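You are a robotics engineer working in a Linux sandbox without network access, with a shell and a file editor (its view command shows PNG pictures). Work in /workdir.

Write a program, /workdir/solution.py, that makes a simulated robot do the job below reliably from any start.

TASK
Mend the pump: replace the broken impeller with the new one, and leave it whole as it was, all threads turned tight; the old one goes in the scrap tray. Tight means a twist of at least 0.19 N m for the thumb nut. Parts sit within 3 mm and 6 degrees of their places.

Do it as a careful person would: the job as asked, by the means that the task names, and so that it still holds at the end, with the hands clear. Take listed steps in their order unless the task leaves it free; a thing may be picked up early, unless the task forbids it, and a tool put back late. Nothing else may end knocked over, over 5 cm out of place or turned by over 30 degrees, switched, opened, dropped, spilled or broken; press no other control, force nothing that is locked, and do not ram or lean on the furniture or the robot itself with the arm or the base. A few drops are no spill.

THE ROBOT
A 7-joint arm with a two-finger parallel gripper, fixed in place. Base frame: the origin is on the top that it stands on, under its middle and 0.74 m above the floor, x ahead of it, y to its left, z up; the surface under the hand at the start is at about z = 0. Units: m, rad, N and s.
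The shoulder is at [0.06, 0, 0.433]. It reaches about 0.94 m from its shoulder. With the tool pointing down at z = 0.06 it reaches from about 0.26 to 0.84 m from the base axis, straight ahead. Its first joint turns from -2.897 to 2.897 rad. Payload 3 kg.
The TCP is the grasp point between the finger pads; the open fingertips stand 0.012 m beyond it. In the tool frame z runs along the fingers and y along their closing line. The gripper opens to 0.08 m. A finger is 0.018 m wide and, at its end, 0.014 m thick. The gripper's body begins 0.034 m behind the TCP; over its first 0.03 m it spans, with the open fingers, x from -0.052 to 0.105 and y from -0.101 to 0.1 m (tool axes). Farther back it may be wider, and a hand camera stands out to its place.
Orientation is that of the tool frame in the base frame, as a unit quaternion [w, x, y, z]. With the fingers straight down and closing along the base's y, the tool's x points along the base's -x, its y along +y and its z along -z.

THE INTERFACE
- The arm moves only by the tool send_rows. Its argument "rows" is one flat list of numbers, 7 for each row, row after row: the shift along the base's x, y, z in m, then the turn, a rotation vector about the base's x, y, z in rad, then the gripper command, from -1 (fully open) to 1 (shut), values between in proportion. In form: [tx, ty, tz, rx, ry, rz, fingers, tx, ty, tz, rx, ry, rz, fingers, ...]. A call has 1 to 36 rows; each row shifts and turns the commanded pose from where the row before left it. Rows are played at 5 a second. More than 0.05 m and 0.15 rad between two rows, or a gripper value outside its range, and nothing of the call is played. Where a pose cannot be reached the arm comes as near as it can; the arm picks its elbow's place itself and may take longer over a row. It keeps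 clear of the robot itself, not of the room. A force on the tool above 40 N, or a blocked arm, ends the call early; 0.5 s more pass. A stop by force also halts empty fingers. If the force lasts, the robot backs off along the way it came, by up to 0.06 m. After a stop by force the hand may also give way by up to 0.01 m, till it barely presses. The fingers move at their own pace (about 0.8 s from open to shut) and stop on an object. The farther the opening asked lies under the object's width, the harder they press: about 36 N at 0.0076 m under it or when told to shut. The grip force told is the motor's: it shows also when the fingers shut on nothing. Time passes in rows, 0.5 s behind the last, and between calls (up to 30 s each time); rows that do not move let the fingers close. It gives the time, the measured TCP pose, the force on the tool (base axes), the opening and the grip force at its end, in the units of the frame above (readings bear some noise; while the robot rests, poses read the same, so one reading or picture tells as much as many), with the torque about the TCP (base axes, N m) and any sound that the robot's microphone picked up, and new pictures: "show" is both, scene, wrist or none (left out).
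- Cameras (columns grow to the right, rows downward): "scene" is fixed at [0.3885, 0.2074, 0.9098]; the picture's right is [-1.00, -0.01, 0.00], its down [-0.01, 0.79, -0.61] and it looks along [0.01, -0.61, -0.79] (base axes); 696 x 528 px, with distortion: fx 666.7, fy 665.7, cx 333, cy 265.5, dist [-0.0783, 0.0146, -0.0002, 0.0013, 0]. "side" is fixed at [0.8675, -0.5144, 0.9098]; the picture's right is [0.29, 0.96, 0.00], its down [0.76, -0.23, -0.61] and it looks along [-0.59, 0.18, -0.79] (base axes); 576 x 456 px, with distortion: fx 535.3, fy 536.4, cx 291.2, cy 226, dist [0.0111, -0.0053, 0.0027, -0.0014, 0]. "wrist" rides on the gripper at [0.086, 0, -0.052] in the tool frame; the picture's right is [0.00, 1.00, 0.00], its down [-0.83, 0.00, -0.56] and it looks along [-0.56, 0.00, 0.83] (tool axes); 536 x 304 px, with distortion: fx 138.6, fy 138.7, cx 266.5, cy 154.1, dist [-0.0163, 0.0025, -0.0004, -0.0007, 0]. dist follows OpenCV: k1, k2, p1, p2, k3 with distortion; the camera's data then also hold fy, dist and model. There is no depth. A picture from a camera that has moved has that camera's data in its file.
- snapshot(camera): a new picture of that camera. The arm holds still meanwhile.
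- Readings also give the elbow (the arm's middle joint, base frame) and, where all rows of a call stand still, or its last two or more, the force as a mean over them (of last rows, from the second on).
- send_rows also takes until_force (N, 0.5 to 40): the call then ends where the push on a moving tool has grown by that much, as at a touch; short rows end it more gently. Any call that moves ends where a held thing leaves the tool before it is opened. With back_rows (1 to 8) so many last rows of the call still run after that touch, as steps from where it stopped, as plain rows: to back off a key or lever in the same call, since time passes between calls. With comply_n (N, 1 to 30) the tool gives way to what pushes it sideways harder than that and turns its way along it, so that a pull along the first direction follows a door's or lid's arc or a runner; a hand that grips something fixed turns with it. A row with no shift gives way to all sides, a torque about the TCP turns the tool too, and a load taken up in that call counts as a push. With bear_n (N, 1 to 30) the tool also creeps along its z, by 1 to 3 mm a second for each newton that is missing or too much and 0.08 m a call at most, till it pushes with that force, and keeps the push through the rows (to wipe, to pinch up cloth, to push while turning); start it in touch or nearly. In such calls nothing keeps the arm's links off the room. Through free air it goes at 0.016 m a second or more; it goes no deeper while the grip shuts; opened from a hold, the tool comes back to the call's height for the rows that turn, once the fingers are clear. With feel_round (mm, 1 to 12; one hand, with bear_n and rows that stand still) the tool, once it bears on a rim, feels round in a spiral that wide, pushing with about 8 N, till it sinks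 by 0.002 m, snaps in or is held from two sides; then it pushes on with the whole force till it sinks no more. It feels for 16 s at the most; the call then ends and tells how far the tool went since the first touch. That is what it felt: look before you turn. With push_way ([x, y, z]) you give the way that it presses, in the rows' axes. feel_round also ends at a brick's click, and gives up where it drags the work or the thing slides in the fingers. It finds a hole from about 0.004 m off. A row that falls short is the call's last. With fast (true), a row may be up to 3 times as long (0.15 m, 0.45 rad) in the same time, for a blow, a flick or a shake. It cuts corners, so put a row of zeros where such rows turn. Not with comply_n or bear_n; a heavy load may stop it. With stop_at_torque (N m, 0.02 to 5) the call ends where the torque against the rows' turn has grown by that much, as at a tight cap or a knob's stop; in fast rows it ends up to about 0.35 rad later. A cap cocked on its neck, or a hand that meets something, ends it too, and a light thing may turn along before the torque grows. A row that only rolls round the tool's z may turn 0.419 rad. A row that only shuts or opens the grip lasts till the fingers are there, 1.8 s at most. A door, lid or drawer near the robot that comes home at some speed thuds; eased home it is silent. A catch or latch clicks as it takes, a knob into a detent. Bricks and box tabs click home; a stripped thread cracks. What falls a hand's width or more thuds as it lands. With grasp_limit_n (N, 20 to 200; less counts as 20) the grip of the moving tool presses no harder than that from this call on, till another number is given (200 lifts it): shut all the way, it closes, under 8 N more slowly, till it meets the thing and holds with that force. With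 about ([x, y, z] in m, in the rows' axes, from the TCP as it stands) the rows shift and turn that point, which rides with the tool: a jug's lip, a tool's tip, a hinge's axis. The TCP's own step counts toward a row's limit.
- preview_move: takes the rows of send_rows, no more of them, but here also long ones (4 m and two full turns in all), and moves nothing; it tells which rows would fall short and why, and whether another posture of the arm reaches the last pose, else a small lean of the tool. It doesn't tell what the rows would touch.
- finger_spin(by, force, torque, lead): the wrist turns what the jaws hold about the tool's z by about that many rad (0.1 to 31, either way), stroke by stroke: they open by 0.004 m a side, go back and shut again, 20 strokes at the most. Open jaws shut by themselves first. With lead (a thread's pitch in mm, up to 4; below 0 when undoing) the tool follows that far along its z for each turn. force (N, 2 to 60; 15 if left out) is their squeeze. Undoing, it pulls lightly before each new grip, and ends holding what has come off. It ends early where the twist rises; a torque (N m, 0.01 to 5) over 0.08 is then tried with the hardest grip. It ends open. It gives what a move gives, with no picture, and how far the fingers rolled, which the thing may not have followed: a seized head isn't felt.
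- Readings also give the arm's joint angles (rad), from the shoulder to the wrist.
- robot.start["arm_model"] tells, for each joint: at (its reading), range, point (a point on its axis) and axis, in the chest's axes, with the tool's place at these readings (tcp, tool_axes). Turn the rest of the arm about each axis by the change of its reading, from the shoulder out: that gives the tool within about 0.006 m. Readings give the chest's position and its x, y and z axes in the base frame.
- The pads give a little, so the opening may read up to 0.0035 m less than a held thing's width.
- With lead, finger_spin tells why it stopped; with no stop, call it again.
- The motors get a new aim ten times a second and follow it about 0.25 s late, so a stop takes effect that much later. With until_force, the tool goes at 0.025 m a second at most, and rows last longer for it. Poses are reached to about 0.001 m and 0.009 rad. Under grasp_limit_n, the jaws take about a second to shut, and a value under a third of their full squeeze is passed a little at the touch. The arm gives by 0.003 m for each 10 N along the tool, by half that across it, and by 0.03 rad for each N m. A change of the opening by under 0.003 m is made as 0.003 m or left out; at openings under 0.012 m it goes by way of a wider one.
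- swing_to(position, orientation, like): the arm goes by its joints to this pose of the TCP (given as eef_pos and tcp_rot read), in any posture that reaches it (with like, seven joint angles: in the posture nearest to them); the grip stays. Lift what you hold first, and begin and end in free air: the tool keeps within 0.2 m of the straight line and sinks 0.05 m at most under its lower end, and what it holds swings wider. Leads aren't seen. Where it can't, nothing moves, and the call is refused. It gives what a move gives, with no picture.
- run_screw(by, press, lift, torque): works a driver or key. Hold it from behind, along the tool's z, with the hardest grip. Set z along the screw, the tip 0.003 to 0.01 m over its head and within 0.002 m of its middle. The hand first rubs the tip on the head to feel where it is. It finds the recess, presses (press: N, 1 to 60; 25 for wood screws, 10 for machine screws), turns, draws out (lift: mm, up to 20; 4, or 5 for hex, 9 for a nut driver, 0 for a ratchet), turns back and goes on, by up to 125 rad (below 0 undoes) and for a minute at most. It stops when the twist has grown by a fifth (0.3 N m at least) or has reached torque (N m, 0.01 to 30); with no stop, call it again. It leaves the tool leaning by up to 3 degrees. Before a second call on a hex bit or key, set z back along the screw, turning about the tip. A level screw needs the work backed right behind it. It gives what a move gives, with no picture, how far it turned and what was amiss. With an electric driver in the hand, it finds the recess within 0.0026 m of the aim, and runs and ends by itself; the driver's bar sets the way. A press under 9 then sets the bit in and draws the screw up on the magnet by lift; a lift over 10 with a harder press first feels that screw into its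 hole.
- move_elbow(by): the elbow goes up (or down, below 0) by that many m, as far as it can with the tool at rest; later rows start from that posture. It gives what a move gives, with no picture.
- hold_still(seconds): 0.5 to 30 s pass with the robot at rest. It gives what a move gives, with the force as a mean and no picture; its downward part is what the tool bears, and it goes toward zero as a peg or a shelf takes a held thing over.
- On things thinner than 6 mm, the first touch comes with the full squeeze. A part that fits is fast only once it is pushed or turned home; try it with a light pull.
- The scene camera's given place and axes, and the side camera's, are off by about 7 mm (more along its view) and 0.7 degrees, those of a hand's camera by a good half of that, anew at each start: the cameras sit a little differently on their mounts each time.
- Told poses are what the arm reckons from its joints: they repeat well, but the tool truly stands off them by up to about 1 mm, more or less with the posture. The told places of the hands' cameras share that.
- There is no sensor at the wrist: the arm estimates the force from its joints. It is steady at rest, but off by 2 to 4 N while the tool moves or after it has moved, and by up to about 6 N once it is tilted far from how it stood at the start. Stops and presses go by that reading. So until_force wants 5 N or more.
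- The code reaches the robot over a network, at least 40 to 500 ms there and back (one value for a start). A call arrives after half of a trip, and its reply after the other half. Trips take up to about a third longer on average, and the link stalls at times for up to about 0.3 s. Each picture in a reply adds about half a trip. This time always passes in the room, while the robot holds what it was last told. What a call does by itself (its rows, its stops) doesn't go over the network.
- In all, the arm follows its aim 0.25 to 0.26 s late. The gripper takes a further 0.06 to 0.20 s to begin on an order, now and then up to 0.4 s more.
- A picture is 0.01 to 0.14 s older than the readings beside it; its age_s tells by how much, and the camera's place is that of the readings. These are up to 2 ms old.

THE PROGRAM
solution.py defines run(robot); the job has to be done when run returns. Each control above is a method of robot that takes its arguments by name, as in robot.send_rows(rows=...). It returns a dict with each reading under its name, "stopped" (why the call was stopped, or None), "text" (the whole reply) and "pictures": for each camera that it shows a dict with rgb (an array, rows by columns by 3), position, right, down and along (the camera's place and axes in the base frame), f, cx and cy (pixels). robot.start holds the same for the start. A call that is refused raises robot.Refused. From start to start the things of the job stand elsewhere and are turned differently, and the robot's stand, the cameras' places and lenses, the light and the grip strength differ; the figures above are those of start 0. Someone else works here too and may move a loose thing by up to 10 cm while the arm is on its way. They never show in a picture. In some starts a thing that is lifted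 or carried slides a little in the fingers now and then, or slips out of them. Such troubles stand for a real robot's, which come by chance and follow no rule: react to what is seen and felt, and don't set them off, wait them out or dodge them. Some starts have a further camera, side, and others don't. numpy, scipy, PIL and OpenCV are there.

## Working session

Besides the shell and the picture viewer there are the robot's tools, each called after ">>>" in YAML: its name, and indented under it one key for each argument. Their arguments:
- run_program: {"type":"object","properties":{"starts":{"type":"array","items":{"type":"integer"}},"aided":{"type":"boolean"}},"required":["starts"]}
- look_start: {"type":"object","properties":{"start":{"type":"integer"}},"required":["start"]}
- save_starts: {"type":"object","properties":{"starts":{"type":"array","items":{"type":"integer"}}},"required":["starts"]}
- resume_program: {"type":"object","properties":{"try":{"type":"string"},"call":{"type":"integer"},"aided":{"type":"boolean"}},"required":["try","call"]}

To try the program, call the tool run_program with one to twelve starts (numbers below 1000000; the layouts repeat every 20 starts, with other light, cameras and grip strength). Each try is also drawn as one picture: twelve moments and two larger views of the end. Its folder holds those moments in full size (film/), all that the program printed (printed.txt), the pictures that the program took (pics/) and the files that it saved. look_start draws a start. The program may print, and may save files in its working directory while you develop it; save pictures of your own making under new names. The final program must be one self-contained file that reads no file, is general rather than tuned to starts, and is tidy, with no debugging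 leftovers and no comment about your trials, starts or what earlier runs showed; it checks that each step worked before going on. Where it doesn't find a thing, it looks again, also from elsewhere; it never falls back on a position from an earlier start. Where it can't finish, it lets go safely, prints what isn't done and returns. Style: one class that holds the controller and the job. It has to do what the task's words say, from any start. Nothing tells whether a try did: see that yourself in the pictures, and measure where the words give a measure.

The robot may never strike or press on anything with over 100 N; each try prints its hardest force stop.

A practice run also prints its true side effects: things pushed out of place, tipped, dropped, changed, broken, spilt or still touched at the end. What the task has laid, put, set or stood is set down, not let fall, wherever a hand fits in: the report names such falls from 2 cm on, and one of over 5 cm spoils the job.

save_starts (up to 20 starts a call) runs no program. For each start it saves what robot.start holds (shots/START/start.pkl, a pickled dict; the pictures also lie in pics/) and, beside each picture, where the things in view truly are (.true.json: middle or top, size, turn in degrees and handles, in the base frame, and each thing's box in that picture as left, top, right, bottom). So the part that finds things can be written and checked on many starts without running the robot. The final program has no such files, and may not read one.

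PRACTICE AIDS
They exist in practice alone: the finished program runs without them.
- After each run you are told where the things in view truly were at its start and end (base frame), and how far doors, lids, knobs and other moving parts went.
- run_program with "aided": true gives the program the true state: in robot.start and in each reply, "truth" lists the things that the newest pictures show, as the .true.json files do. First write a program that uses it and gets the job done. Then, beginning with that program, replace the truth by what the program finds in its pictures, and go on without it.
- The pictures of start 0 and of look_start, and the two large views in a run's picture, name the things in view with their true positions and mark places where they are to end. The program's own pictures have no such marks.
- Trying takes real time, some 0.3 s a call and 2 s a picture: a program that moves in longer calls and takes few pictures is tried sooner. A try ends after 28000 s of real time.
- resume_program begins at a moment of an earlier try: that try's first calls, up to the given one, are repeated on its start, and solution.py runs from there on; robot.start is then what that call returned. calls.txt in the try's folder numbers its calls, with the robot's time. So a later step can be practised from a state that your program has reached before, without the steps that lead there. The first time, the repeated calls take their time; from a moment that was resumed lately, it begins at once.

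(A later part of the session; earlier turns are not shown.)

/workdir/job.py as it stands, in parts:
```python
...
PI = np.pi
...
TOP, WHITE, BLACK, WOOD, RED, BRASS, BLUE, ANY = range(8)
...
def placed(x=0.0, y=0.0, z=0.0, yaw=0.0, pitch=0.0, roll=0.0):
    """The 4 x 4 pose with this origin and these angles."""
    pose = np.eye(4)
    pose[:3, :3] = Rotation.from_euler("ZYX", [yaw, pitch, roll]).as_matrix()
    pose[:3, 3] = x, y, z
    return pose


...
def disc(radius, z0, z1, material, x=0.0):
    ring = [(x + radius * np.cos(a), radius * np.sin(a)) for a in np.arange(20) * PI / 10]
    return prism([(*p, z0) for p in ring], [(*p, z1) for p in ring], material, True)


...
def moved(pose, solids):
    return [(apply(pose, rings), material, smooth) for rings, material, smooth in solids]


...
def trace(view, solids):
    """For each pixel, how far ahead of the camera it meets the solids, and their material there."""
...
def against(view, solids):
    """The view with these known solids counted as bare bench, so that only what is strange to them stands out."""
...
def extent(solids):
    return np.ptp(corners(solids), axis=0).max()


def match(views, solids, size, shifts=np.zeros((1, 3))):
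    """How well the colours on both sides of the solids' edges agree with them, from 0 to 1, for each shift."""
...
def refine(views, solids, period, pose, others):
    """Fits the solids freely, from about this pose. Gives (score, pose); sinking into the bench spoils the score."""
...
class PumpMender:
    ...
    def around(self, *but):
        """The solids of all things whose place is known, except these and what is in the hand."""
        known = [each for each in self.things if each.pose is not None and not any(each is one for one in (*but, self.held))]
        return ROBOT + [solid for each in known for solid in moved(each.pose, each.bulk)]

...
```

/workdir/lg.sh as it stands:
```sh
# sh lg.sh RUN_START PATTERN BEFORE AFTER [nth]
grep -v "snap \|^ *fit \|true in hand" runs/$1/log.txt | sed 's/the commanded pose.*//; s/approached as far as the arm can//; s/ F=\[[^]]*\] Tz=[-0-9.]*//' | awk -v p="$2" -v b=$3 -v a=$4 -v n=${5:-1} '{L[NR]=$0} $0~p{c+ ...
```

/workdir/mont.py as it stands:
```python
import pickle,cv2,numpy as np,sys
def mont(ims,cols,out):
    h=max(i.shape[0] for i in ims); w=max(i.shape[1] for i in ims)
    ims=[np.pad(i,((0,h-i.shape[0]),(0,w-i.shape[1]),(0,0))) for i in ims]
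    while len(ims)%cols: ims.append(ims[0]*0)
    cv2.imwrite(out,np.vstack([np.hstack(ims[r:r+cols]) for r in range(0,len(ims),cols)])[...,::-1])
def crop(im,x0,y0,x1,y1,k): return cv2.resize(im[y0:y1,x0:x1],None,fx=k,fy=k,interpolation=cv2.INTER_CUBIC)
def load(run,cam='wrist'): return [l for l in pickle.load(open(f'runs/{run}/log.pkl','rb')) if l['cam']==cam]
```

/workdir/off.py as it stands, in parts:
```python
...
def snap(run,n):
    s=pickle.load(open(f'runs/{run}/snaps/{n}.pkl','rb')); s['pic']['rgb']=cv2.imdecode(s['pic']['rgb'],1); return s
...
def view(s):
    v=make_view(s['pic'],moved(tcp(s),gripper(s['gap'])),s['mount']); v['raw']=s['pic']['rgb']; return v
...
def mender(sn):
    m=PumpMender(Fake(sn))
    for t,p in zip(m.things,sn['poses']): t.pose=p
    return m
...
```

>>> run_program:
  starts: [80,81,82,83,84,85,86,92,95,97,98,99]
  aided: true

```text
start 80: the program ran to its end; ended at 808 s after 438 calls; force stops 0; side effects: none; picture: runs/027_start80/film.png
truly, at the start (base frame, m): new impeller middle [0.48, -0.314, 0.013], turned 127.0 degrees; pump housing middle [0.427, -0.421, 0.09], turned 135.0 degrees; thumb nut middle [0.455, -0.47, 0.091], turned 135.0 degrees; thumb nut middle [0.379, -0.393, 0.091], turned 135.0 degrees; scrap top [0.114, -0.214, 0.004], turned 124.0 degrees; leaflet middle [0.274, -0.672, 0.133], turned 130.0 degrees; scrap tray middle [0.114, -0.214, 0.013], turned 124.0 degrees
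truly, at the end (base frame, m): new impeller middle [0.417, -0.431, 0.077], turned -134.0 degrees; pump housing middle [0.427, -0.422, 0.09], turned 135.0 degrees; thumb nut middle [0.455, -0.47, 0.091], turned 116.0 degrees; thumb nut middle [0.379, -0.393, 0.091], turned 81.0 degrees; broken impeller middle [0.116, -0.222, 0.017], turned -145.0 degrees; scrap top [0.114, -0.214, 0.004], turned 124.0 degrees; leaflet middle [0.274, -0.672, 0.133], turned 130.0 degrees
Mishap: the thumb nut slipped out of the fingers.
Mishap: the thumb nut slipped out of the fingers.
The pump is mended.

start 81: the program ran to its end; ended at 771 s after 424 calls; force stops 0; side effects: none; picture: runs/027_start81/film.png
truly, at the start (base frame, m): new impeller middle [0.387, 0.311, 0.013], turned 56.0 degrees; pump housing middle [0.563, 0.286, 0.09], turned -135.0 degrees; thumb nut middle [0.611, 0.314, 0.091], turned -135.0 degrees; thumb nut middle [0.535, 0.238, 0.091], turned -135.0 degrees; scrap top [0.425, 0.121, 0.004], turned -122.0 degrees; scrap tray middle [0.425, 0.121, 0.013], turned -122.0 degrees
truly, at the end (base frame, m): new impeller middle [0.573, 0.276, 0.077], turned 45.0 degrees; pump housing middle [0.563, 0.285, 0.09], turned -135.0 degrees; thumb nut middle [0.611, 0.314, 0.091], turned -111.0 degrees; thumb nut middle [0.535, 0.238, 0.091], turned 146.0 degrees; broken impeller middle [0.433, 0.122, 0.017], turned -135.0 degrees; scrap top [0.425, 0.121, 0.004], turned -122.0 degrees; leaflet middle [0.695, -0.002, 0.133], turned -139.0 degrees; scrap tray middle [0.425, 0.121, 0.013], turned -122.0 degrees
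Mishap: the thumb nut slipped out of the fingers.
Mishap: the thumb nut slipped out of the fingers.
Mishap: the thumb nut is not where it was.
The pump is mended.

start 82: the program ran to its end; ended at 1645 s after 691 calls; force stops 0; side effects: none; picture: runs/027_start82/film.png
truly, at the start (base frame, m): new impeller middle [0.217, -0.316, 0.013], turned 126.0 degrees; pump housing middle [0.321, -0.457, 0.09], turned 135.0 degrees; thumb nut middle [0.349, -0.505, 0.091], turned 135.0 degrees; thumb nut middle [0.273, -0.429, 0.091], turned 135.0 degrees; scrap top [0.005, -0.274, 0.004], turned 124.0 degrees
truly, at the end (base frame, m): new impeller middle [0.311, -0.466, 0.077], turned 131.0 degrees; pump housing middle [0.321, -0.457, 0.09], turned 135.0 degrees; thumb nut middle [0.562, -0.809, 0.011], turned -96.0 degrees; thumb nut middle [0.452, -0.386, 0.025], turned 161.0 degrees; broken impeller middle [0.003, -0.281, 0.017], turned 99.0 degrees; scrap top [0.005, -0.274, 0.004], turned 124.0 degrees; leaflet middle [0.097, -0.669, 0.133], turned 150.0 degrees
Mishap: the thumb nut slipped out of the fingers.
Mishap: the housing slipped out of the fingers.
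Mishap: the housing slipped out of the fingers.
Mishap: the thumb nut is not where it should be.
Mishap: the thumb nut is nowhere to be seen.
Mishap: the thumb nut is not where it should be.
Mishap: the thumb nut is nowhere to be seen.
Not done: tighten the thumb nut, tighten the thumb nut.

start 83: the program ran to its end; ended at 809 s after 431 calls; force stops 0; side effects: none; picture: runs/027_start83/film.png
truly, at the start (base frame, m): new impeller middle [0.189, 0.413, 0.013], turned 115.0 degrees; pump housing middle [0.351, 0.498, 0.09], turned -135.0 degrees; thumb nut middle [0.399, 0.526, 0.091], turned -135.0 degrees; thumb nut middle [0.322, 0.45, 0.091], turned -135.0 degrees; scrap top [0.107, 0.321, 0.004], turned -147.0 degrees; leaflet middle [0.649, 0.264, 0.133], turned -141.0 degrees
truly, at the end (base frame, m): new impeller middle [0.361, 0.487, 0.077], turned 134.0 degrees; pump housing middle [0.35, 0.497, 0.09], turned -135.0 degrees; thumb nut middle [0.399, 0.526, 0.091], turned -166.0 degrees; thumb nut middle [0.322, 0.45, 0.091], turned 131.0 degrees; broken impeller middle [0.109, 0.331, 0.017], turned 0.0 degrees; scrap top [0.107, 0.321, 0.004], turned -147.0 degrees; leaflet middle [0.649, 0.264, 0.133], turned -141.0 degrees
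Mishap: the thumb nut slipped out of the fingers.
Mishap: the thumb nut slipped out of the fingers.
The pump is mended.

start 84: the program ran to its end; ended at 736 s after 406 calls; force stops 0; side effects: none; picture: runs/027_start84/film.png
truly, at the start (base frame, m): new impeller middle [0.466, 0.122, 0.013], turned 177.0 degrees; pump housing middle [0.563, 0.286, 0.09], turned -135.0 degrees; thumb nut middle [0.611, 0.314, 0.091], turned -135.0 degrees; thumb nut middle [0.535, 0.238, 0.091], turned -135.0 degrees; scrap top [0.354, -0.007, 0.004], turned -133.0 degrees; scrap tray middle [0.354, -0.007, 0.013], turned -133.0 degrees; leaflet middle [0.808, 0.083, 0.133], turned -145.0 degrees
truly, at the end (base frame, m): new impeller middle [0.573, 0.275, 0.077], turned -136.0 degrees; pump housing middle [0.563, 0.286, 0.09], turned -135.0 degrees; thumb nut middle [0.611, 0.314, 0.091], turned -106.0 degrees; thumb nut middle [0.535, 0.238, 0.091], turned 169.0 degrees; broken impeller middle [0.364, -0.006, 0.017], turned -150.0 degrees; scrap top [0.354, -0.007, 0.004], turned -133.0 degrees; leaflet middle [0.808, 0.083, 0.133], turned -145.0 degrees
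Mishap: the thumb nut slipped out of the fingers.
Mishap: the arm does not reach that far.
Mishap: the housing slipped out of the fingers.
The pump is mended.

start 85: the program ran to its end; ended at 756 s after 425 calls; force stops 0; side effects: none; picture: runs/027_start85/film.png
truly, at the start (base frame, m): new impeller middle [0.345, -0.329, 0.013], turned 151.0 degrees; pump housing middle [0.25, -0.457, 0.09], turned 135.0 degrees; thumb nut middle [0.279, -0.505, 0.091], turned 135.0 degrees; thumb nut middle [0.202, -0.429, 0.091], turned 135.0 degrees; scrap top [0.032, -0.205, 0.004], turned 140.0 degrees
truly, at the end (base frame, m): new impeller middle [0.24, -0.467, 0.077], turned 48.0 degrees; pump housing middle [0.249, -0.457, 0.09], turned 135.0 degrees; thumb nut middle [0.279, -0.505, 0.091], turned 106.0 degrees; thumb nut middle [0.202, -0.429, 0.091], turned 179.0 degrees; broken impeller middle [0.031, -0.209, 0.017], turned 55.0 degrees; scrap top [0.032, -0.205, 0.004], turned 140.0 degrees; leaflet middle [0.044, -0.648, 0.133], turned 116.0 degrees
Mishap: the thumb nut slipped out of the fingers.
Mishap: the broken impeller slipped out of the fingers.
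The pump is mended.

start 86: the program ran to its end; ended at 1055 s after 572 calls; force stops 0; side effects: none; picture: runs/027_start86/film.png
truly, at the start (base frame, m): new impeller middle [0.484, -0.297, 0.013], turned -60.0 degrees; pump housing middle [0.5, -0.096, 0.09], turned -180.0 degrees; thumb nut middle [0.554, -0.11, 0.091], turned -180.0 degrees; thumb nut middle [0.446, -0.11, 0.091], turned -180.0 degrees; scrap top [0.186, -0.181, 0.004], turned 146.0 degrees; scrap tray middle [0.186, -0.181, 0.013], turned 146.0 degrees; leaflet middle [0.507, -0.486, 0.133], turned 175.0 degrees
truly, at the end (base frame, m): new impeller middle [0.5, -0.11, 0.077], turned -91.0 degrees; pump housing middle [0.499, -0.097, 0.09], turned 180.0 degrees; thumb nut middle [0.554, -0.11, 0.091], turned 110.0 degrees; thumb nut middle [0.446, -0.11, 0.091], turned 153.0 degrees; broken impeller middle [0.191, -0.191, 0.017], turned 174.0 degrees; scrap top [0.186, -0.181, 0.004], turned 146.0 degrees; leaflet middle [0.507, -0.486, 0.133], turned 175.0 degrees
Mishap: the thumb nut slipped out of the fingers.
Mishap: the thumb nut slipped out of the fingers.
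Mishap: the arm does not reach that far.
Mishap: the arm does not reach that far.
Mishap: the arm does not reach that far.
Mishap: the arm does not reach that far.
Mishap: the arm does not reach that far.
The pump is mended.

start 92: the program ran to its end; ended at 893 s after 466 calls; force stops 0; side effects: none; picture: runs/027_start92/film.png
truly, at the start (base frame, m): new impeller middle [0.437, -0.363, 0.013], turned 32.0 degrees; pump housing middle [0.392, -0.457, 0.09], turned 135.0 degrees; thumb nut middle [0.42, -0.505, 0.091], turned 135.0 degrees; thumb nut middle [0.344, -0.429, 0.091], turned 135.0 degrees; scrap top [0.238, -0.23, 0.004], turned 107.0 degrees; scrap tray middle [0.238, -0.23, 0.013], turned 107.0 degrees; leaflet middle [0.109, -0.577, 0.133], turned 126.0 degrees
truly, at the end (base frame, m): new impeller middle [0.382, -0.467, 0.077], turned 52.0 degrees; pump housing middle [0.391, -0.457, 0.09], turned 135.0 degrees; thumb nut middle [0.42, -0.505, 0.091], turned 121.0 degrees; thumb nut middle [0.344, -0.429, 0.091], turned 49.0 degrees; broken impeller middle [0.242, -0.237, 0.017], turned 114.0 degrees; scrap top [0.238, -0.23, 0.004], turned 107.0 degrees; leaflet middle [0.109, -0.577, 0.133], turned 126.0 degrees; scrap tray middle [0.238, -0.23, 0.013], turned 107.0 degrees
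Mishap: the housing slipped out of the fingers.
Mishap: the housing slipped out of the fingers.
Mishap: the housing cannot be reached.
Mishap: the housing slipped out of the fingers.
Mishap: the thumb nut is not where it should be.
The pump is mended.

start 95: the program ran to its end; ended at 775 s after 437 calls; force stops 0; side effects: none; picture: runs/027_start95/film.png
truly, at the start (base frame, m): new impeller middle [0.465, 0.27, 0.013], turned -172.0 degrees; pump housing middle [0.6, 0.204, 0.09], turned 180.0 degrees; thumb nut middle [0.654, 0.19, 0.091], turned 180.0 degrees; thumb nut middle [0.546, 0.19, 0.091], turned 180.0 degrees; scrap top [0.248, 0.219, 0.004], turned -169.0 degrees; leaflet middle [0.497, -0.065, 0.133], turned 172.0 degrees; scrap tray middle [0.248, 0.219, 0.013], turned -169.0 degrees
truly, at the end (base frame, m): new impeller middle [0.6, 0.189, 0.077], turned -88.0 degrees; pump housing middle [0.601, 0.203, 0.09], turned 180.0 degrees; thumb nut middle [0.654, 0.19, 0.091], turned 83.0 degrees; thumb nut middle [0.546, 0.19, 0.091], turned -154.0 degrees; broken impeller middle [0.252, 0.225, 0.017], turned 166.0 degrees; scrap top [0.248, 0.219, 0.004], turned -169.0 degrees; leaflet middle [0.497, -0.065, 0.133], turned 172.0 degrees
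Mishap: the thumb nut slipped out of the fingers.
Mishap: the thumb nut slipped out of the fingers.
Mishap: the thumb nut is not where it should be.
The pump is mended.

start 97: the program ran to its end; ended at 671 s after 372 calls; force stops 0; side effects: none; picture: runs/027_start97/film.png
truly, at the start (base frame, m): new impeller middle [0.349, -0.206, 0.013], turned 8.0 degrees; pump housing middle [0.55, -0.146, 0.09], turned 180.0 degrees; thumb nut middle [0.604, -0.16, 0.091], turned 180.0 degrees; thumb nut middle [0.496, -0.16, 0.091], turned 180.0 degrees; scrap top [0.278, -0.097, 0.004], turned -9.0 degrees; leaflet middle [0.386, -0.459, 0.133], turned 174.0 degrees; scrap tray middle [0.278, -0.097, 0.013], turned -9.0 degrees
truly, at the end (base frame, m): new impeller middle [0.55, -0.161, 0.077], turned 92.0 degrees; pump housing middle [0.549, -0.146, 0.09], turned 180.0 degrees; thumb nut middle [0.604, -0.16, 0.091], turned -141.0 degrees; thumb nut middle [0.496, -0.16, 0.091], turned 109.0 degrees; broken impeller middle [0.284, -0.102, 0.017], turned 173.0 degrees; scrap top [0.278, -0.097, 0.004], turned -9.0 degrees; leaflet middle [0.386, -0.459, 0.133], turned 174.0 degrees; scrap tray middle [0.278, -0.097, 0.013], turned -9.0 degrees
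Mishap: the thumb nut slipped out of the fingers.
Mishap: the housing slipped out of the fingers.
The pump is mended.

start 98: the program ran to its end; ended at 905 s after 388 calls; force stops 0; side effects: none; picture: runs/027_start98/film.png
truly, at the start (base frame, m): new impeller middle [0.308, -0.338, 0.013], turned 32.0 degrees; pump housing middle [0.392, -0.457, 0.09], turned 135.0 degrees; thumb nut middle [0.42, -0.505, 0.091], turned 135.0 degrees; thumb nut middle [0.344, -0.429, 0.091], turned 135.0 degrees; scrap top [0.262, -0.158, 0.004], turned 149.0 degrees; scrap tray middle [0.262, -0.158, 0.013], turned 149.0 degrees
truly, at the end (base frame, m): new impeller middle [0.382, -0.467, 0.077], turned 42.0 degrees; pump housing middle [0.174, -0.382, 0.03], turned 67.0 degrees; thumb nut middle [0.521, -0.387, 0.025], turned 159.0 degrees; thumb nut middle [0.46, -0.326, 0.025], turned 114.0 degrees; broken impeller middle [0.266, -0.163, 0.017], turned 168.0 degrees; scrap top [0.262, -0.158, 0.004], turned 149.0 degrees; leaflet middle [0.097, -0.676, 0.133], turned 123.0 degrees; scrap tray middle [0.262, -0.158, 0.013], turned 149.0 degrees
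Mishap: the housing is not where it should be.
Mishap: the housing is not where it should be.
Mishap: the housing is not where it should be.
Mishap: the housing is not where it should be.
Mishap: the housing is not where it should be.
Mishap: the housing is not where it should be.
Mishap: the housing is not where it should be.
Mishap: the housing is not where it should be.
Mishap: the housing is not where it should be.
Mishap: the housing is not where it should be.
Mishap: the housing is not where it should be.
Mishap: the housing is not where it should be.
Not done: refit the housing, tighten the thumb nut, tighten the thumb nut.

start 99: the program ran to its end; ended at 780 s after 424 calls; force stops 0; side effects: none; picture: runs/027_start99/film.png
truly, at the start (base frame, m): new impeller middle [0.295, -0.368, 0.013], turned 50.0 degrees; pump housing middle [0.321, -0.528, 0.09], turned 135.0 degrees; thumb nut middle [0.349, -0.576, 0.091], turned 135.0 degrees; thumb nut middle [0.273, -0.499, 0.091], turned 135.0 degrees; scrap top [0.153, -0.223, 0.004], turned 133.0 degrees; leaflet middle [0.052, -0.678, 0.133], turned 116.0 degrees
truly, at the end (base frame, m): new impeller middle [0.312, -0.538, 0.077], turned 46.0 degrees; pump housing middle [0.322, -0.527, 0.09], turned 135.0 degrees; thumb nut middle [0.349, -0.576, 0.091], turned 72.0 degrees; thumb nut middle [0.273, -0.499, 0.091], turned -76.0 degrees; broken impeller middle [0.154, -0.229, 0.017], turned 121.0 degrees; scrap top [0.153, -0.223, 0.004], turned 133.0 degrees; leaflet middle [0.052, -0.678, 0.133], turned 116.0 degrees
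Mishap: the thumb nut slipped out of the fingers.
Mishap: the thumb nut slipped out of the fingers.
The pump is mended.
```

```bash
cd /workdir; sh lg.sh 027_start98 "housing is not where it should" 16 34 | cut -c1-190; grep -A1 "> confirm housing" runs/027_start98/log.txt | grep -c snap; grep "refine" runs/027_start98/log.txt | tail -12
```

```text
#175 send1  t=288.2 p=[0.3816, -0.4673, 0.092] y=150 pi=0 q=[ 0.2  2.1 -0.3  0.4 -0.2] gap=0.0294 
#176 send3  t=289.3 p=[0.3814, -0.4667, 0.1371] y=150 pi=0 q=[ 0.2  2.1 -0.2  0.5 -0.3] gap=0.0294 
> confirm new impeller
      refine 0.42 [-0.4 -0.1  1.1] (0.3807,-0.4671,0.0648,43.0) tilt 2
      refine 0.34 [-0.3 -0.1  1. ] (0.3808,-0.4671,0.0647,55.2) tilt 2
      refine 0.33 [-0.4  0.   1.4] (0.3807,-0.4670,0.0651,86.1) tilt 2
      refine 0.35 [-0.6  0.1  1.5] (0.3806,-0.4670,0.0652,121.9) tilt 2
> refit housing
> pick_up housing
#178 send9  t=292.7 p=[0.1594, -0.3765, 0.0777] y=158 pi=-0 q=[ 0.   2.6 -0.4 -0.  -0.7] gap=0.0794 
      settle 7 ['0.34(0.1600,-0.3762,0.0000,67.4)']
#180 send2  t=294.1 p=[0.1601, -0.3768, 0.0773] y=158 pi=0 q=[-0.   2.6 -0.4  0.  -0.6] gap=0.0794 
#181 send1  t=294.9 p=[0.1594, -0.3759, 0.0619] y=158 pi=-0 q=[-0.   2.6 -0.4 -0.  -0.6] gap=0.0794 
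#182 send10 {'until_force': 6} t=297.4 p=[0.1603, -0.376, 0.0333] y=158 pi=-0 q=[-0.1  2.6 -0.3 -0.1 -0.6] gap=0.0794 
> confirm housing
      refine 0.25 [ 0.3 -0.1 -0.5] (0.1603,-0.3763,-0.0005,67.6) tilt 0
! confirm housing the housing is not where it should be
! pick_up housing the housing is not where it should be
! refit housing the housing is not where it should be
> back_off 
#184 send1  t=298.7 p=[0.1603, -0.376, 0.0334] y=158 pi=-0 q=[-0.1  2.6 -0.3 -0.1 -0.6] gap=0.0794 
#185 send7  t=300.8 p=[0.1605, -0.3756, 0.1603] y=158 pi=-0 q=[ 0.2  2.7 -0.2  0.2 -0.8] gap=0.0794 
> refit housing
> hunt housing
#186 send2  t=301.7 p=[0.1606, -0.3758, 0.2002] y=157 pi=-0 q=[ 0.3  2.8 -0.   0.3 -0.9] gap=0.0794 
      clumps [(0.28, [0.165, -0.376, 0.024]), (0.1, [0.355, -0.436, 0.06]), (0.08, [0.43, -0.546, 0.012])]
> examine housing
#189 send21  t=308.1 p=[0.1646, -0.3759, 0.1131] y=34 pi=0 q=[ 0.1  2.7 -0.3  0.1  1.5] gap=0.0794 
#191 send19  t=312.9 p=[0.1644, -0.3762, 0.1147] y=153 pi=0 q=[ 0.4  2.6 -0.9  0.2 -0.1] gap=0.0794 
#192 move0 {'by': 0.3} t=314.0 p=[0.1646, -0.3759, 0.1146] y=153 pi=-0 q=[ 0.3  2.6 -0.7  0.1 -0.3] gap=0.0794 out of reach, : row 1
#194 send19  t=318.8 p=[0.1645, -0.3758, 0.1136] y=273 pi=-0 q=[ 0.6  2.6 -1.1  0.3 -2.1] gap=0.0794 
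#195 move0 {'by': 0.3} t=320.1 p=[0.1645, -0.3758, 0.1138] y=273 pi=-0 q=[ 0.2  2.6 -0.7  0.1 -2.4] gap=0.0794 out of reach, : row 1
      clumps [(0.3, [0.16, -0.376, 0.036])]
      tumbled 0.42 (0.1599,-0.3761,0.0002,67.4) tilt 0
      truth [('pump housing', [0.174, -0.382, 0.03], 0)]
> pick_up housing
#197 send19  t=347.8 p=[0.1598, -0.3758, 0.0777] y=158 pi=0 q=[-0.   2.7  0.  -0.  -0.9] gap=0.0794 
      settle 7 ['0.40(0.1603,-0.3760,0.0000,67.5)']
#199 send2  t=349.2 p=[0.1597, -0.3757, 0.0779] y=157 pi=-0 q=[ 0.   2.7  0.  -0.  -0.9] gap=0.0794 
#200 send1  t=349.9 p=[0.16, -0.3766, 0.0618] y=158 pi=0 q=[-0.   2.6  0.  -0.1 -0.9] gap=0.0794 
#201 send10 {'until_force': 6} t=352.6 p=[0.1601, -0.3757, 0.0329] y=158 pi=0 q=[ 0.   2.6  0.  -0.1 -0.9] gap=0.0794 
> confirm housing
      refine 0.24 [-0.1 -0.5 -0.7] (0.1602,-0.3765,-0.0007,67.4) tilt 0
! confirm housing the housing is not where it should be
! pick_up housing the housing is not where it should be
! refit housing the housing is not where it should be
> back_off 
#203 send1  t=353.8 p=[0.1601, -0.3757, 0.033] y=158 pi=0 q=[ 0.   2.6  0.  -0.1 -0.9] gap=0.0794 
#204 send7  t=355.8 p=[0.1606, -0.3753, 0.1602] y=158 pi=-0 q=[-0.   2.7  0.1  0.2 -1. ] gap=0.0794 
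> refit housing
> hunt housing
12
      refine 0.25 [ 0.3 -0.1 -0.5] (0.1603,-0.3763,-0.0005,67.6) tilt 0
      refine 0.24 [-0.1 -0.5 -0.7] (0.1602,-0.3765,-0.0007,67.4) tilt 0
      refine 0.22 [ 0.3 -0.  -0.6] (0.1603,-0.3764,-0.0006,67.5) tilt 0
      refine 0.23 [ 0.5 -0.2 -0.4] (0.1603,-0.3764,-0.0004,67.5) tilt 0
      refine 0.23 [ 0.1 -0.4 -0.8] (0.1603,-0.3766,-0.0008,67.4) tilt 0
      refine 0.23 [ 0.6 -1.3 -0.7] (0.1602,-0.3765,-0.0007,67.5) tilt 0
      refine 0.23 [ 0.7  0.7 -0.6] (0.1600,-0.3763,-0.0006,67.5) tilt 0
      refine 0.22 [ 0.2 -0.3 -0.7] (0.1602,-0.3765,-0.0007,67.4) tilt 0
      refine 0.24 [ 0.3 -0.1 -0.8] (0.1601,-0.3762,-0.0008,67.5) tilt 0
      refine 0.24 [ 0.7 -0.7 -0.6] (0.1602,-0.3764,-0.0006,67.5) tilt 0
      refine 0.24 [ 0.5 -0.5 -0.8] (0.1604,-0.3764,-0.0008,67.5) tilt 0
      refine 0.22 [ 0.5 -0.3 -0.6] (0.1603,-0.3762,-0.0006,67.6) tilt 0
```

```bash
cd /workdir; grep -v "^#\|settle\|fit \[\|in hand" runs/027_start82/log.txt | awk '/^> tighten/{p=1} p' | cut -c1-170 | head -90
```

```text
> tighten thumb nut
> refit thumb nut
> pick_up thumb nut
> confirm thumb nut
      refine 0.22 [ 1.1 -0.4 -0.2] (0.4530,-0.3849,-0.0002,-0.0) tilt 1
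! confirm thumb nut the thumb nut is not where it should be
! pick_up thumb nut the thumb nut is not where it should be
! refit thumb nut the thumb nut is not where it should be
! tighten thumb nut the thumb nut is not where it should be
> back_off 
> tighten thumb nut
> refit thumb nut
> hunt thumb nut
      clumps [(0.14, [0.367, -0.49, 0.024]), (0.1, [0.317, -0.415, 0.036]), (0.1, [0.582, -0.785, 0.06])]
> examine thumb nut
      clumps [(0.09, [0.452, -0.375, 0.012]), (0.07, [0.412, -0.395, 0.084]), (0.06, [0.392, -0.445, 0.036])]
      clumps [(0.19, [0.362, -0.49, 0.024]), (0.16, [0.612, -0.76, 0.096]), (0.16, [0.582, -0.785, 0.06])]
> examine thumb nut
      clumps [(0.13, [0.357, -0.5, 0.024])]
      tumbled 0.14 (0.3466,-0.5013,0.0043,119.8) tilt 32
      clumps [(0.11, [0.352, -0.505, 0.024]), (0.1, [0.312, -0.53, 0.024]), (0.08, [0.412, -0.485, 0.096])]
      tumbled 0.09 (0.3454,-0.5141,0.0269,-172.1) tilt 38
      clumps [(0.2, [0.342, -0.51, 0.024]), (0.17, [0.612, -0.76, 0.096]), (0.13, [0.537, -0.75, 0.036])]
> examine thumb nut
      clumps [(0.12, [0.327, -0.525, 0.024])]
      tumbled 0.11 (0.3317,-0.5290,0.0421,-90.5) tilt 116
      clumps [(0.15, [0.337, -0.515, 0.024]), (0.07, [0.347, -0.57, 0.108]), (0.06, [0.277, -0.515, 0.108])]
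      tumbled 0.09 (0.3367,-0.5172,0.0099,169.4) tilt 55
      clumps [(0.21, [0.342, -0.51, 0.024]), (0.13, [0.447, -0.395, 0.012]), (0.12, [0.537, -0.78, 0.024])]
> examine thumb nut
      clumps [(0.13, [0.272, -0.435, 0.024]), (0.06, [0.217, -0.41, 0.108])]
      tumbled 0.13 (0.2579,-0.4416,0.0319,120.0) tilt 113
      clumps [(0.14, [0.267, -0.44, 0.024]), (0.06, [0.217, -0.425, 0.096])]
      tumbled 0.09 (0.2669,-0.4471,0.0117,-0.0) tilt 39
      clumps [(0.19, [0.342, -0.51, 0.024]), (0.14, [0.467, -0.38, 0.036]), (0.14, [0.272, -0.44, 0.024])]
> examine thumb nut
      clumps [(0.1, [0.462, -0.385, 0.024])]
      clumps [(0.21, [0.627, -0.75, 0.108]), (0.21, [0.357, -0.495, 0.024]), (0.17, [0.462, -0.385, 0.024])]
> examine thumb nut
      clumps [(0.11, [0.387, -0.5, 0.06]), (0.09, [0.392, -0.515, 0.012]), (0.06, [0.417, -0.42, 0.096])]
      clumps [(0.13, [0.347, -0.51, 0.024]), (0.06, [0.417, -0.485, 0.096])]
      clumps [(0.22, [0.352, -0.5, 0.024]), (0.14, [0.572, -0.785, 0.048]), (0.12, [0.462, -0.385, 0.024])]
> examine thumb nut
      clumps [(0.15, [0.332, -0.52, 0.024]), (0.12, [0.402, -0.505, 0.012]), (0.07, [0.352, -0.59, 0.084])]
      clumps [(0.15, [0.337, -0.515, 0.024]), (0.07, [0.347, -0.58, 0.108])]
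      tumbled 0.13 (0.3334,-0.5128,0.0164,109.7) tilt 27
      clumps [(0.31, [0.612, -0.76, 0.096]), (0.22, [0.337, -0.515, 0.024]), (0.12, [0.537, -0.775, 0.024])]
> examine thumb nut
      clumps [(0.09, [0.297, -0.415, 0.024]), (0.08, [0.257, -0.45, 0.024]), (0.08, [0.362, -0.455, 0.024])]
! hunt thumb nut the thumb nut is nowhere to be seen
! refit thumb nut the thumb nut is nowhere to be seen
! tighten thumb nut the thumb nut is nowhere to be seen
> back_off 
> tighten thumb nut
> refit thumb nut
> hunt thumb nut
      clumps [(0.13, [0.337, -0.515, 0.024]), (0.11, [0.367, -0.485, 0.024]), (0.09, [0.417, -0.415, 0.072])]
> examine thumb nut
      clumps [(0.09, [0.452, -0.375, 0.024]), (0.07, [0.392, -0.445, 0.06]), (0.06, [0.417, -0.38, 0.084])]
      clumps [(0.31, [0.612, -0.76, 0.096]), (0.18, [0.362, -0.49, 0.024]), (0.16, [0.442, -0.385, 0.024])]
> examine thumb nut
      clumps [(0.1, [0.347, -0.53, 0.06]), (0.08, [0.412, -0.48, 0.108])]
      clumps [(0.23, [0.612, -0.76, 0.096]), (0.2, [0.367, -0.49, 0.024]), (0.18, [0.337, -0.515, 0.024])]
> examine thumb nut
      clumps [(0.16, [0.337, -0.515, 0.024]), (0.07, [0.357, -0.575, 0.108]), (0.06, [0.287, -0.515, 0.096])]
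      tumbled 0.1 (0.3336,-0.5138,0.0152,-4.2) tilt 36
      clumps [(0.13, [0.332, -0.52, 0.024]), (0.07, [0.337, -0.57, 0.108])]
      tumbled 0.1 (0.3259,-0.5181,0.0272,137.9) tilt 40
      clumps [(0.21, [0.337, -0.515, 0.024]), (0.13, [0.537, -0.78, 0.024]), (0.13, [0.447, -0.395, 0.012])]
> examine thumb nut
      clumps [(0.13, [0.267, -0.44, 0.024]), (0.07, [0.217, -0.415, 0.108])]
      tumbled 0.14 (0.2598,-0.4475,0.0187,71.8) tilt 46
      clumps [(0.13, [0.262, -0.44, 0.024]), (0.07, [0.207, -0.43, 0.108])]
      tumbled 0.12 (0.2701,-0.4511,0.0095,58.2) tilt 28
      clumps [(0.18, [0.342, -0.515, 0.024]), (0.17, [0.467, -0.385, 0.036]), (0.16, [0.437, -0.395, 0.036])]
> examine thumb nut
      clumps [(0.12, [0.462, -0.385, 0.024])]
      clumps [(0.1, [0.457, -0.375, 0.012]), (0.1, [0.417, -0.4, 0.072]), (0.07, [0.452, -0.355, 0.108])]
      tumbled 0.24 (0.4516,-0.3845,-0.0005,-112.6) tilt 0
      truth [('thumb nut', [0.562, -0.809, 0.011], 84), ('thumb nut', [0.452, -0.386, 0.025], 0)]
> pick_up thumb nut
> confirm thumb nut
      refine 0.21 [-0.1  0.3  0. ] (0.4517,-0.3847,0.0000,-0.0) tilt 0
! confirm thumb nut the thumb nut is not where it should be
! pick_up thumb nut the thumb nut is not where it should be
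! refit thumb nut the thumb nut is not where it should be
! tighten thumb nut the thumb nut is not where it should be
> back_off 
> tighten thumb nut
> refit thumb nut
```

```bash
cd /workdir; sh lg.sh 027_start84 "does not reach" 10 8 | cut -c1-230; echo; sh lg.sh 027_start86 "does not reach" 10 22 | cut -c1-230
```

```text
#82 move0 {'by': 0.3} t=149.6 p=[0.3247, 0.1824, 0.077] y=262 pi=0 q=[-0.3  2.8 -0.9 -0.2 -0.1] gap=0.08 out of reach, : row 1
#84 move0 {'by': 0.3} t=151.9 p=[0.3247, 0.1824, 0.077] y=262 pi=0 q=[-0.3  2.8 -0.9 -0.2 -0.1] gap=0.08 out of reach, : row 1
#85 send19  t=156.4 p=[0.3249, 0.181, 0.0758] y=382 pi=0 q=[-0.3  2.5 -2.  -0.2 -1.1] gap=0.08 
#86 move0 {'by': 0.3} t=157.7 p=[0.3248, 0.1808, 0.0758] y=382 pi=0 q=[-0.3  2.5 -1.8 -0.2 -1.3] gap=0.08 out of reach, : row 1
      clumps [(0.36, [0.33, 0.176, 0.012]), (0.08, [0.29, 0.206, 0.084]), (0.08, [0.33, 0.136, 0.072])]
      tumbled 0.41 (0.3161,0.1712,0.0078,85.5) tilt 83
      truth [('thumb nut', [0.611, 0.314, 0.091], 0), ('thumb nut', [0.339, 0.18, 0.011], 84)]
> set_right thumb nut
#88 move0 {'by': 0.3} t=170.0 p=[0.3248, 0.1809, 0.0758] y=382 pi=0 q=[-0.3  2.5 -1.8 -0.2 -1.3] gap=0.08 out of reach, : row 1
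#89 send8  t=172.1 p=[0.3241, 0.1801, 0.2435] y=382 pi=0 q=[-0.8  2.4 -2.9 -0.6 -0.1] gap=0.0394 out of reach, : row 6 (row 6: joint 5, 6 at its end (1 is at the shoulder); short by 0.03 m and 0.0 rad
! set_right thumb nut the arm does not reach that far
! take_off thumb nut the arm does not reach that far
> back_off 
#90 send5  t=172.9 p=[0.3239, 0.1805, 0.2456] y=382 pi=1 q=[-0.8  2.4 -2.9 -0.6 -0.1] gap=0.0394 out of reach, : row 1 (row 1: joint 5, 6 at its end (1 is at the shoulder); short by 0.017 m and 0.0 ra
#91 swin0 {'position': [0.3239, 0.1805, 0.34], 'orientation': [6.010343400869439e-17, 0.9815635667449708, 0.19113598415497587, 1.1703703559863523e-17], 'like': [0.5998871832154414, 0.0, 0.0, 2.4, 0.0,
#92 send1  t=178.7 p=[0.3237, 0.1803, 0.3399] y=382 pi=-0 q=[-0.   2.9 -0.   0.8 -2.9] gap=0.0394 
> take_off thumb nut
> set_right thumb nut
#93 send27  t=189.6 p=[0.386, 0.1968, 0.3398] y=199 pi=0 q=[ 0.6  2.7  0.3  0.8 -0. ] gap=0.0394 

#239 send13  t=507.2 p=[0.5007, -0.1114, 0.1371] y=210 pi=-0 q=[-0.1  2.5  0.1  0.3 -0.8] gap=0.0288 
#240 send1  t=508.1 p=[0.4991, -0.1102, 0.1231] y=210 pi=0 q=[-0.1  2.5  0.1  0.2 -0.8] gap=0.0288 
#241 send11 {'until_force': 6} t=511.0 p=[0.4999, -0.1096, 0.092] y=210 pi=0 q=[-0.   2.5  0.1  0.2 -0.8] gap=0.0288 
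#242 send1  t=512.3 p=[0.4996, -0.11, 0.0921] y=210 pi=-0 q=[-0.   2.5  0.1  0.1 -0.8] gap=0.0134 
#243 send6 {'until_force': 15} t=514.1 p=[0.4989, -0.1101, 0.1221] y=210 pi=0 q=[-0.1  2.5  0.1  0.2 -0.8] gap=0.0132 
#244 send22  t=519.8 p=[0.1814, -0.1939, 0.0718] y=266 pi=-1 q=[-0.   3.  -0.1 -0.1 -2.4] gap=0.0133 
      settle 1 ['0.48(0.1870,-0.1822,0.0000,145.6)']
> feel_in_hand 
      in_hand [-0.3 -0.  28.1] [-0.  0. -1.]
#247 send14  t=523.1 p=[0.1855, -0.1911, 0.0599] y=228 pi=-0 q=[ 0.1  3.   0.1 -0.3 -1.9] gap=0.0133 out of reach, : row 7 (row 7: the arm would meet the robot's body; short by 0.002 m and 0.122 rad)
! scrap broken impeller the arm does not reach that far
> back_off 
#248 send15  t=526.8 p=[0.1853, -0.1913, 0.341] y=228 pi=-1 q=[-0.1  3.  -0.1  1.2 -1.8] gap=0.0133 
#249 swin0 {'position': [0.1853, -0.1913, 0.34], 'orientation': [-0.018079251045266274, -0.4034839132400788, 0.9080736673260295, 0.11079750514867479], 'like': [-0.9909196814397834, 0.0, 0.0, 2.4, 0.0,
> put_down 
> feel_in_hand 
      in_hand [-0.9 -0.  28.8] [-0.  0. -1.]
#253 send24  t=535.3 p=[0.5889, 0.0293, 0.3398] y=206 pi=-0 q=[ 0.8  2.3 -0.1  0.8 -0.3] gap=0.0133 
#254 send15  t=539.0 p=[0.5888, 0.0297, 0.0492] y=205 pi=-0 q=[ 0.3  2.1 -0.8  0.3  0.1] gap=0.0133 
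#255 send1  t=539.9 p=[0.5889, 0.0296, 0.0403] y=205 pi=-0 q=[ 0.3  2.1 -0.8  0.3  0.2] gap=0.0133 
#256 send7 {'until_force': 6} t=541.9 p=[0.5904, 0.0292, 0.0281] y=205 pi=-0 q=[ 0.3  2.1 -0.8  0.3  0.2] gap=0.0133 stopped in row 7: the force on the tool changed by as much as was asked; 
#257 send3 {'until_force': 6} t=543.1 p=[0.59, 0.0291, 0.0281] y=205 pi=-0 q=[ 0.3  2.1 -0.8  0.3  0.2] gap=0.0133 stopped in row 3: the force on the tool changed by as much as was asked; 
#258 send1  t=544.2 p=[0.59, 0.0292, 0.028] y=205 pi=-0 q=[ 0.3  2.1 -0.8  0.3  0.2] gap=0.0293 
#259 send3  t=545.5 p=[0.5889, 0.0286, 0.0728] y=205 pi=-0 q=[ 0.4  2.2 -0.7  0.4  0.1] gap=0.0293 
      settle 4 ['0.49(0.5907,0.0291,0.0000,48.6)']
#261 send1  t=546.9 p=[0.5892, 0.029, 0.0729] y=205 pi=-0 q=[ 0.4  2.2 -0.7  0.4  0.1] gap=0.0293 
#262 send5  t=548.6 p=[0.5893, 0.029, 0.1606] y=205 pi=-0 q=[ 0.5  2.3 -0.5  0.5 -0. ] gap=0.0293 
> scrap broken impeller
> pick_up broken impeller
#263 send5  t=550.9 p=[0.5913, 0.0287, 0.0728] y=214 pi=0 q=[ 0.4  2.1 -0.7  0.4 -0. ] gap=0.0383 
      settle 4 ['0.51(0.5907,0.0291,0.0000,30.1)']
#265 send2  t=552.9 p=[0.5905, 0.0302, 0.0737] y=210 pi=0 q=[ 0.4  2.2 -0.7  0.4  0. ] gap=0.0383 
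#266 send1  t=553.7 p=[0.5905, 0.0287, 0.0588] y=210 pi=0 q=[ 0.3  2.1 -0.7  0.4  0.1] gap=0.0383 
```

```bash
cd /workdir; grep -n -A1 "> confirm thumb" runs/027_start82/log.txt | grep snap | head -2; cat > t22.py <<'E'
from off import *
import sys
ims=[]
COL=np.array([(0,160,0),(255,255,255),(40,40,40),(200,140,60),(255,0,0),(255,220,0),(0,80,255)])
for a in sys.argv[1:]:
    r,n=a.split('/'); s=snap(r,int(n)); v=view(s)
    lab=np.einsum('khw,kc->hwc',v['likeness'],COL).clip(0,255).astype(np.uint8)
    ims+= [s['pic']['rgb'],lab]
mont(ims,2,'v/a.png')
E
N=$(grep -A1 "> confirm thumb" runs/027_start82/log.txt | grep snap | head -1 | sed 's/#\([0-9]*\).*/\1/'); python t22.py 027_start98/183 027_start98/179 027_start82/$N 027_start82/$((N-4))
```

```text
547-#308 snap wrist
858-#540 snap wrist
```

View /workdir/v/a.png

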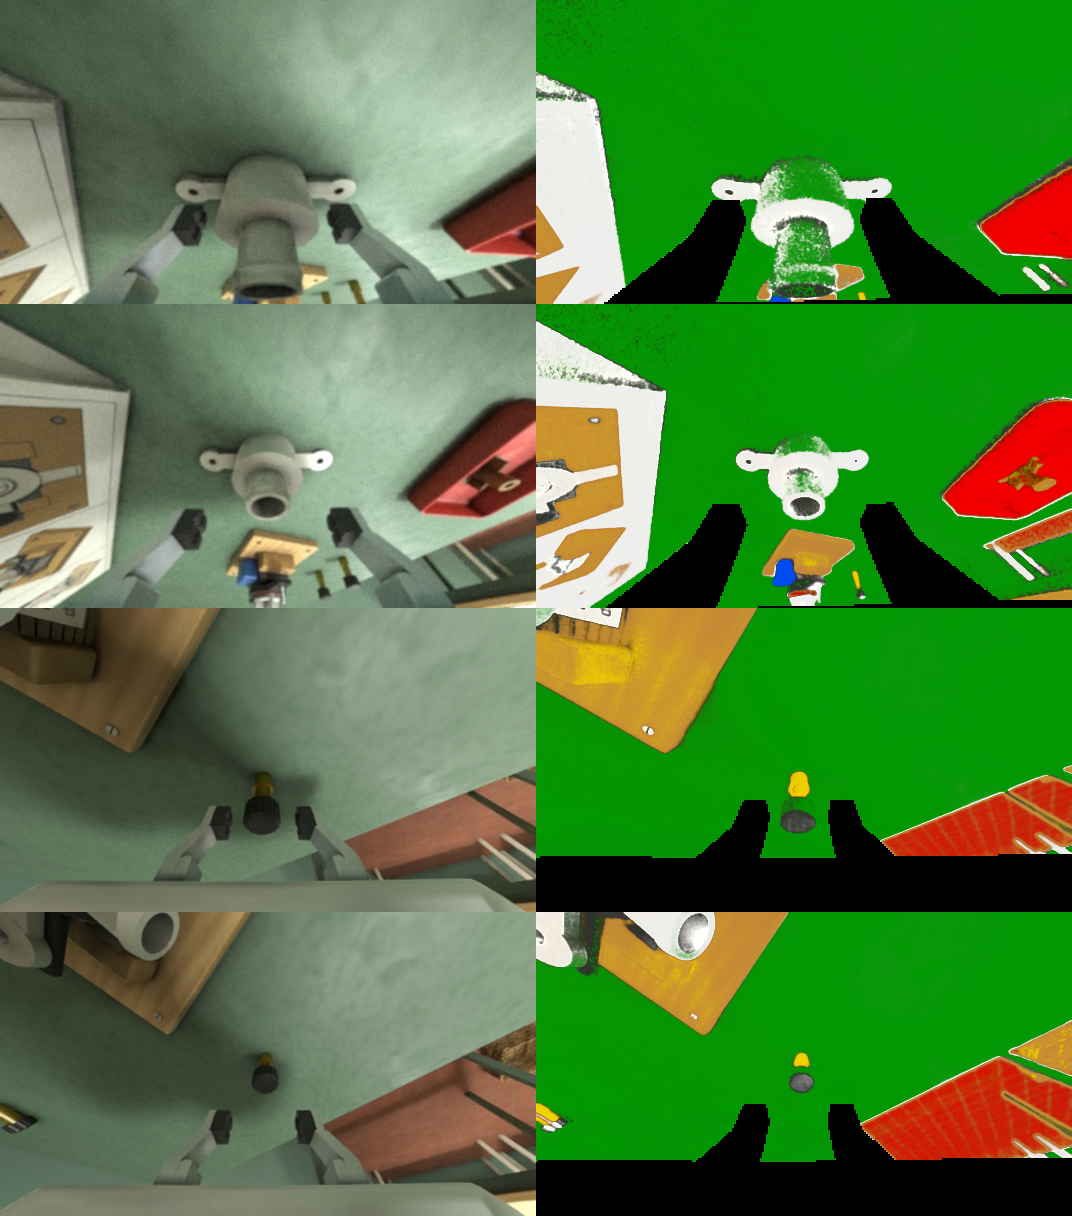

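```bash
cd /workdir; cat > d1.py <<'E'
# dataset of pictures in which all poses are known: confirm looks
from off import *
import glob,re
def confirms(pat='02[567]'):
    out=[]
    for f in sorted(glob.glob(f'runs/{pat}*/log.txt')):
        ls=open(f).read().split('\n')
        for i,l in enumerate(ls):
            if l.startswith('> confirm') and 'snap' in ls[i+1]:
                k=i-1
                while not ls[k].startswith('> '): k-=1
                out.append((f[5:-8],int(re.match(r'#(\d+)',ls[i+1])[1]),l[10:],ls[k][2:].split()[0]))
    return out
def setup(c):
    s=snap(c[0],c[1]); m=mender(s)
    part=min([t for t in m.things if t.name==c[2] and t.pose is not None],key=lambda t:np.linalg.norm(t.pose[:2,3]-s['p'][:2]))
    return s,m,part
def tones(rgb):
    rgb=rgb.astype(np.float32)+8
    logs=cv2.GaussianBlur(np.log(rgb),(0,0),0.6)
    tone=np.dstack([logs.mean(2),logs[...,0]-logs[...,1],logs[...,2]-logs[...,1]])
    med=np.median(tone[(tone[...,1]<0)&(tone[...,1]+tone[...,2]<-0.26)],0)
    return tone-med,med
E
cat > t23.py <<'E'
from d1 import *
from multiprocessing import Pool
cv2.setNumThreads(1)
def one(c):
    s,m,part=setup(c); v=view(s); o=m.around(part); va=against(v,o)
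    sc,P=max((refine([va],part.solids,part.period,part.pose@placed(yaw=t),o) for t in (np.arange(0,part.period,PI/8) if 0<part.period<=PI else [0])),key=lambda e:e[0])
    mt=match([va],moved(P,part.solids),extent(part.solids))[0]
    tone,med=tones(s['pic']['rgb'])
    d,met=trace(v,moved(P,part.solids)); d2,_=trace(v,o+moved(placed(),[disc(.0001,0,.0001,ANY)]))
    ok=cv2.erode(v['open'],np.ones((7,7)))>0
    px={}
    for mat in set(met[np.isfinite(d)])-{ANY}:
        k=(cv2.erode(((met==mat)&np.isfinite(d)&(d<d2)).astype(np.uint8),np.ones((5,5)))>0)&ok
        t=tone[k]; px[mat]=t[np.random.default_rng(0).permutation(len(t))[:150]]
    near=cv2.dilate(np.isfinite(d).astype(np.uint8),np.ones((31,31)))>0
    k=near&(cv2.dilate((np.isfinite(d)|np.isfinite(d2)).astype(np.uint8),np.ones((7,7)))==0)&ok
    if P[2,3]<.002: t=tone[k]; px[TOP]=t[np.random.default_rng(0).permutation(len(t))[:300]]
    return c,sc,mt,np.linalg.norm((P-part.pose)[:3,3]),px,med
if __name__=='__main__':
    with Pool(2) as p: R=p.map(one,confirms())
    pickle.dump(R,open('v/conf.pkl','wb')); print(len(R))
    for n in ('thumb nut','housing','new impeller','broken impeller'):
        for ctx in sorted({r[0][3] for r in R if r[0][2]==n}):
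            A=np.array([(r[1],r[1]/r[2],r[2]) for r in R if r[0][2]==n and r[0][3]==ctx and r[3]<.005])
            print(n,ctx,len(A),'score',np.percentile(A[:,0],[0,5,50]).round(2),'share',np.percentile(A[:,1],[0,5,50]).round(2),'colour',np.percentile(A[:,2],[0,5,50]).round(2))
E
time python t23.py; python -c "import matplotlib; print(matplotlib.__version__)"
```

```text
363
thumb nut ease 63 score [0.45 0.48 0.59] share [0.59 0.66 0.78] colour [0.67 0.69 0.76]
thumb nut feel_in_hand 66 score [0.54 0.55 0.63] share [0.75 0.76 0.81] colour [0.7  0.72 0.78]
thumb nut pick_up 50 score [0.21 0.37 0.51] share [0.65 0.68 0.73] colour [0.28 0.49 0.68]
housing feel_in_hand 34 score [0.34 0.36 0.44] share [0.46 0.49 0.58] colour [0.72 0.73 0.76]
housing pick_up 39 score [0.22 0.22 0.39] share [0.39 0.39 0.5 ] colour [0.56 0.57 0.74]
new impeller feel_in_hand 35 score [0.39 0.39 0.45] share [0.57 0.59 0.65] colour [0.63 0.65 0.7 ]
new impeller pick_up 25 score [0.33 0.37 0.45] share [0.47 0.48 0.57] colour [0.55 0.72 0.84]
broken impeller feel_in_hand 35 score [0.34 0.37 0.5 ] share [0.56 0.59 0.72] colour [0.47 0.56 0.71]
broken impeller pick_up 13 score [0.35 0.39 0.53] share [0.57 0.59 0.69] colour [0.58 0.6  0.75]
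real	6m20.032s
user	12m16.676s
sys	0m12.380s
Traceback (most recent call last):
  File "<string>", line 1, in <module>
    import matplotlib; print(matplotlib.__version__)
    ^^^^^^^^^^^^^^^^^
ModuleNotFoundError: No module named 'matplotlib'
```

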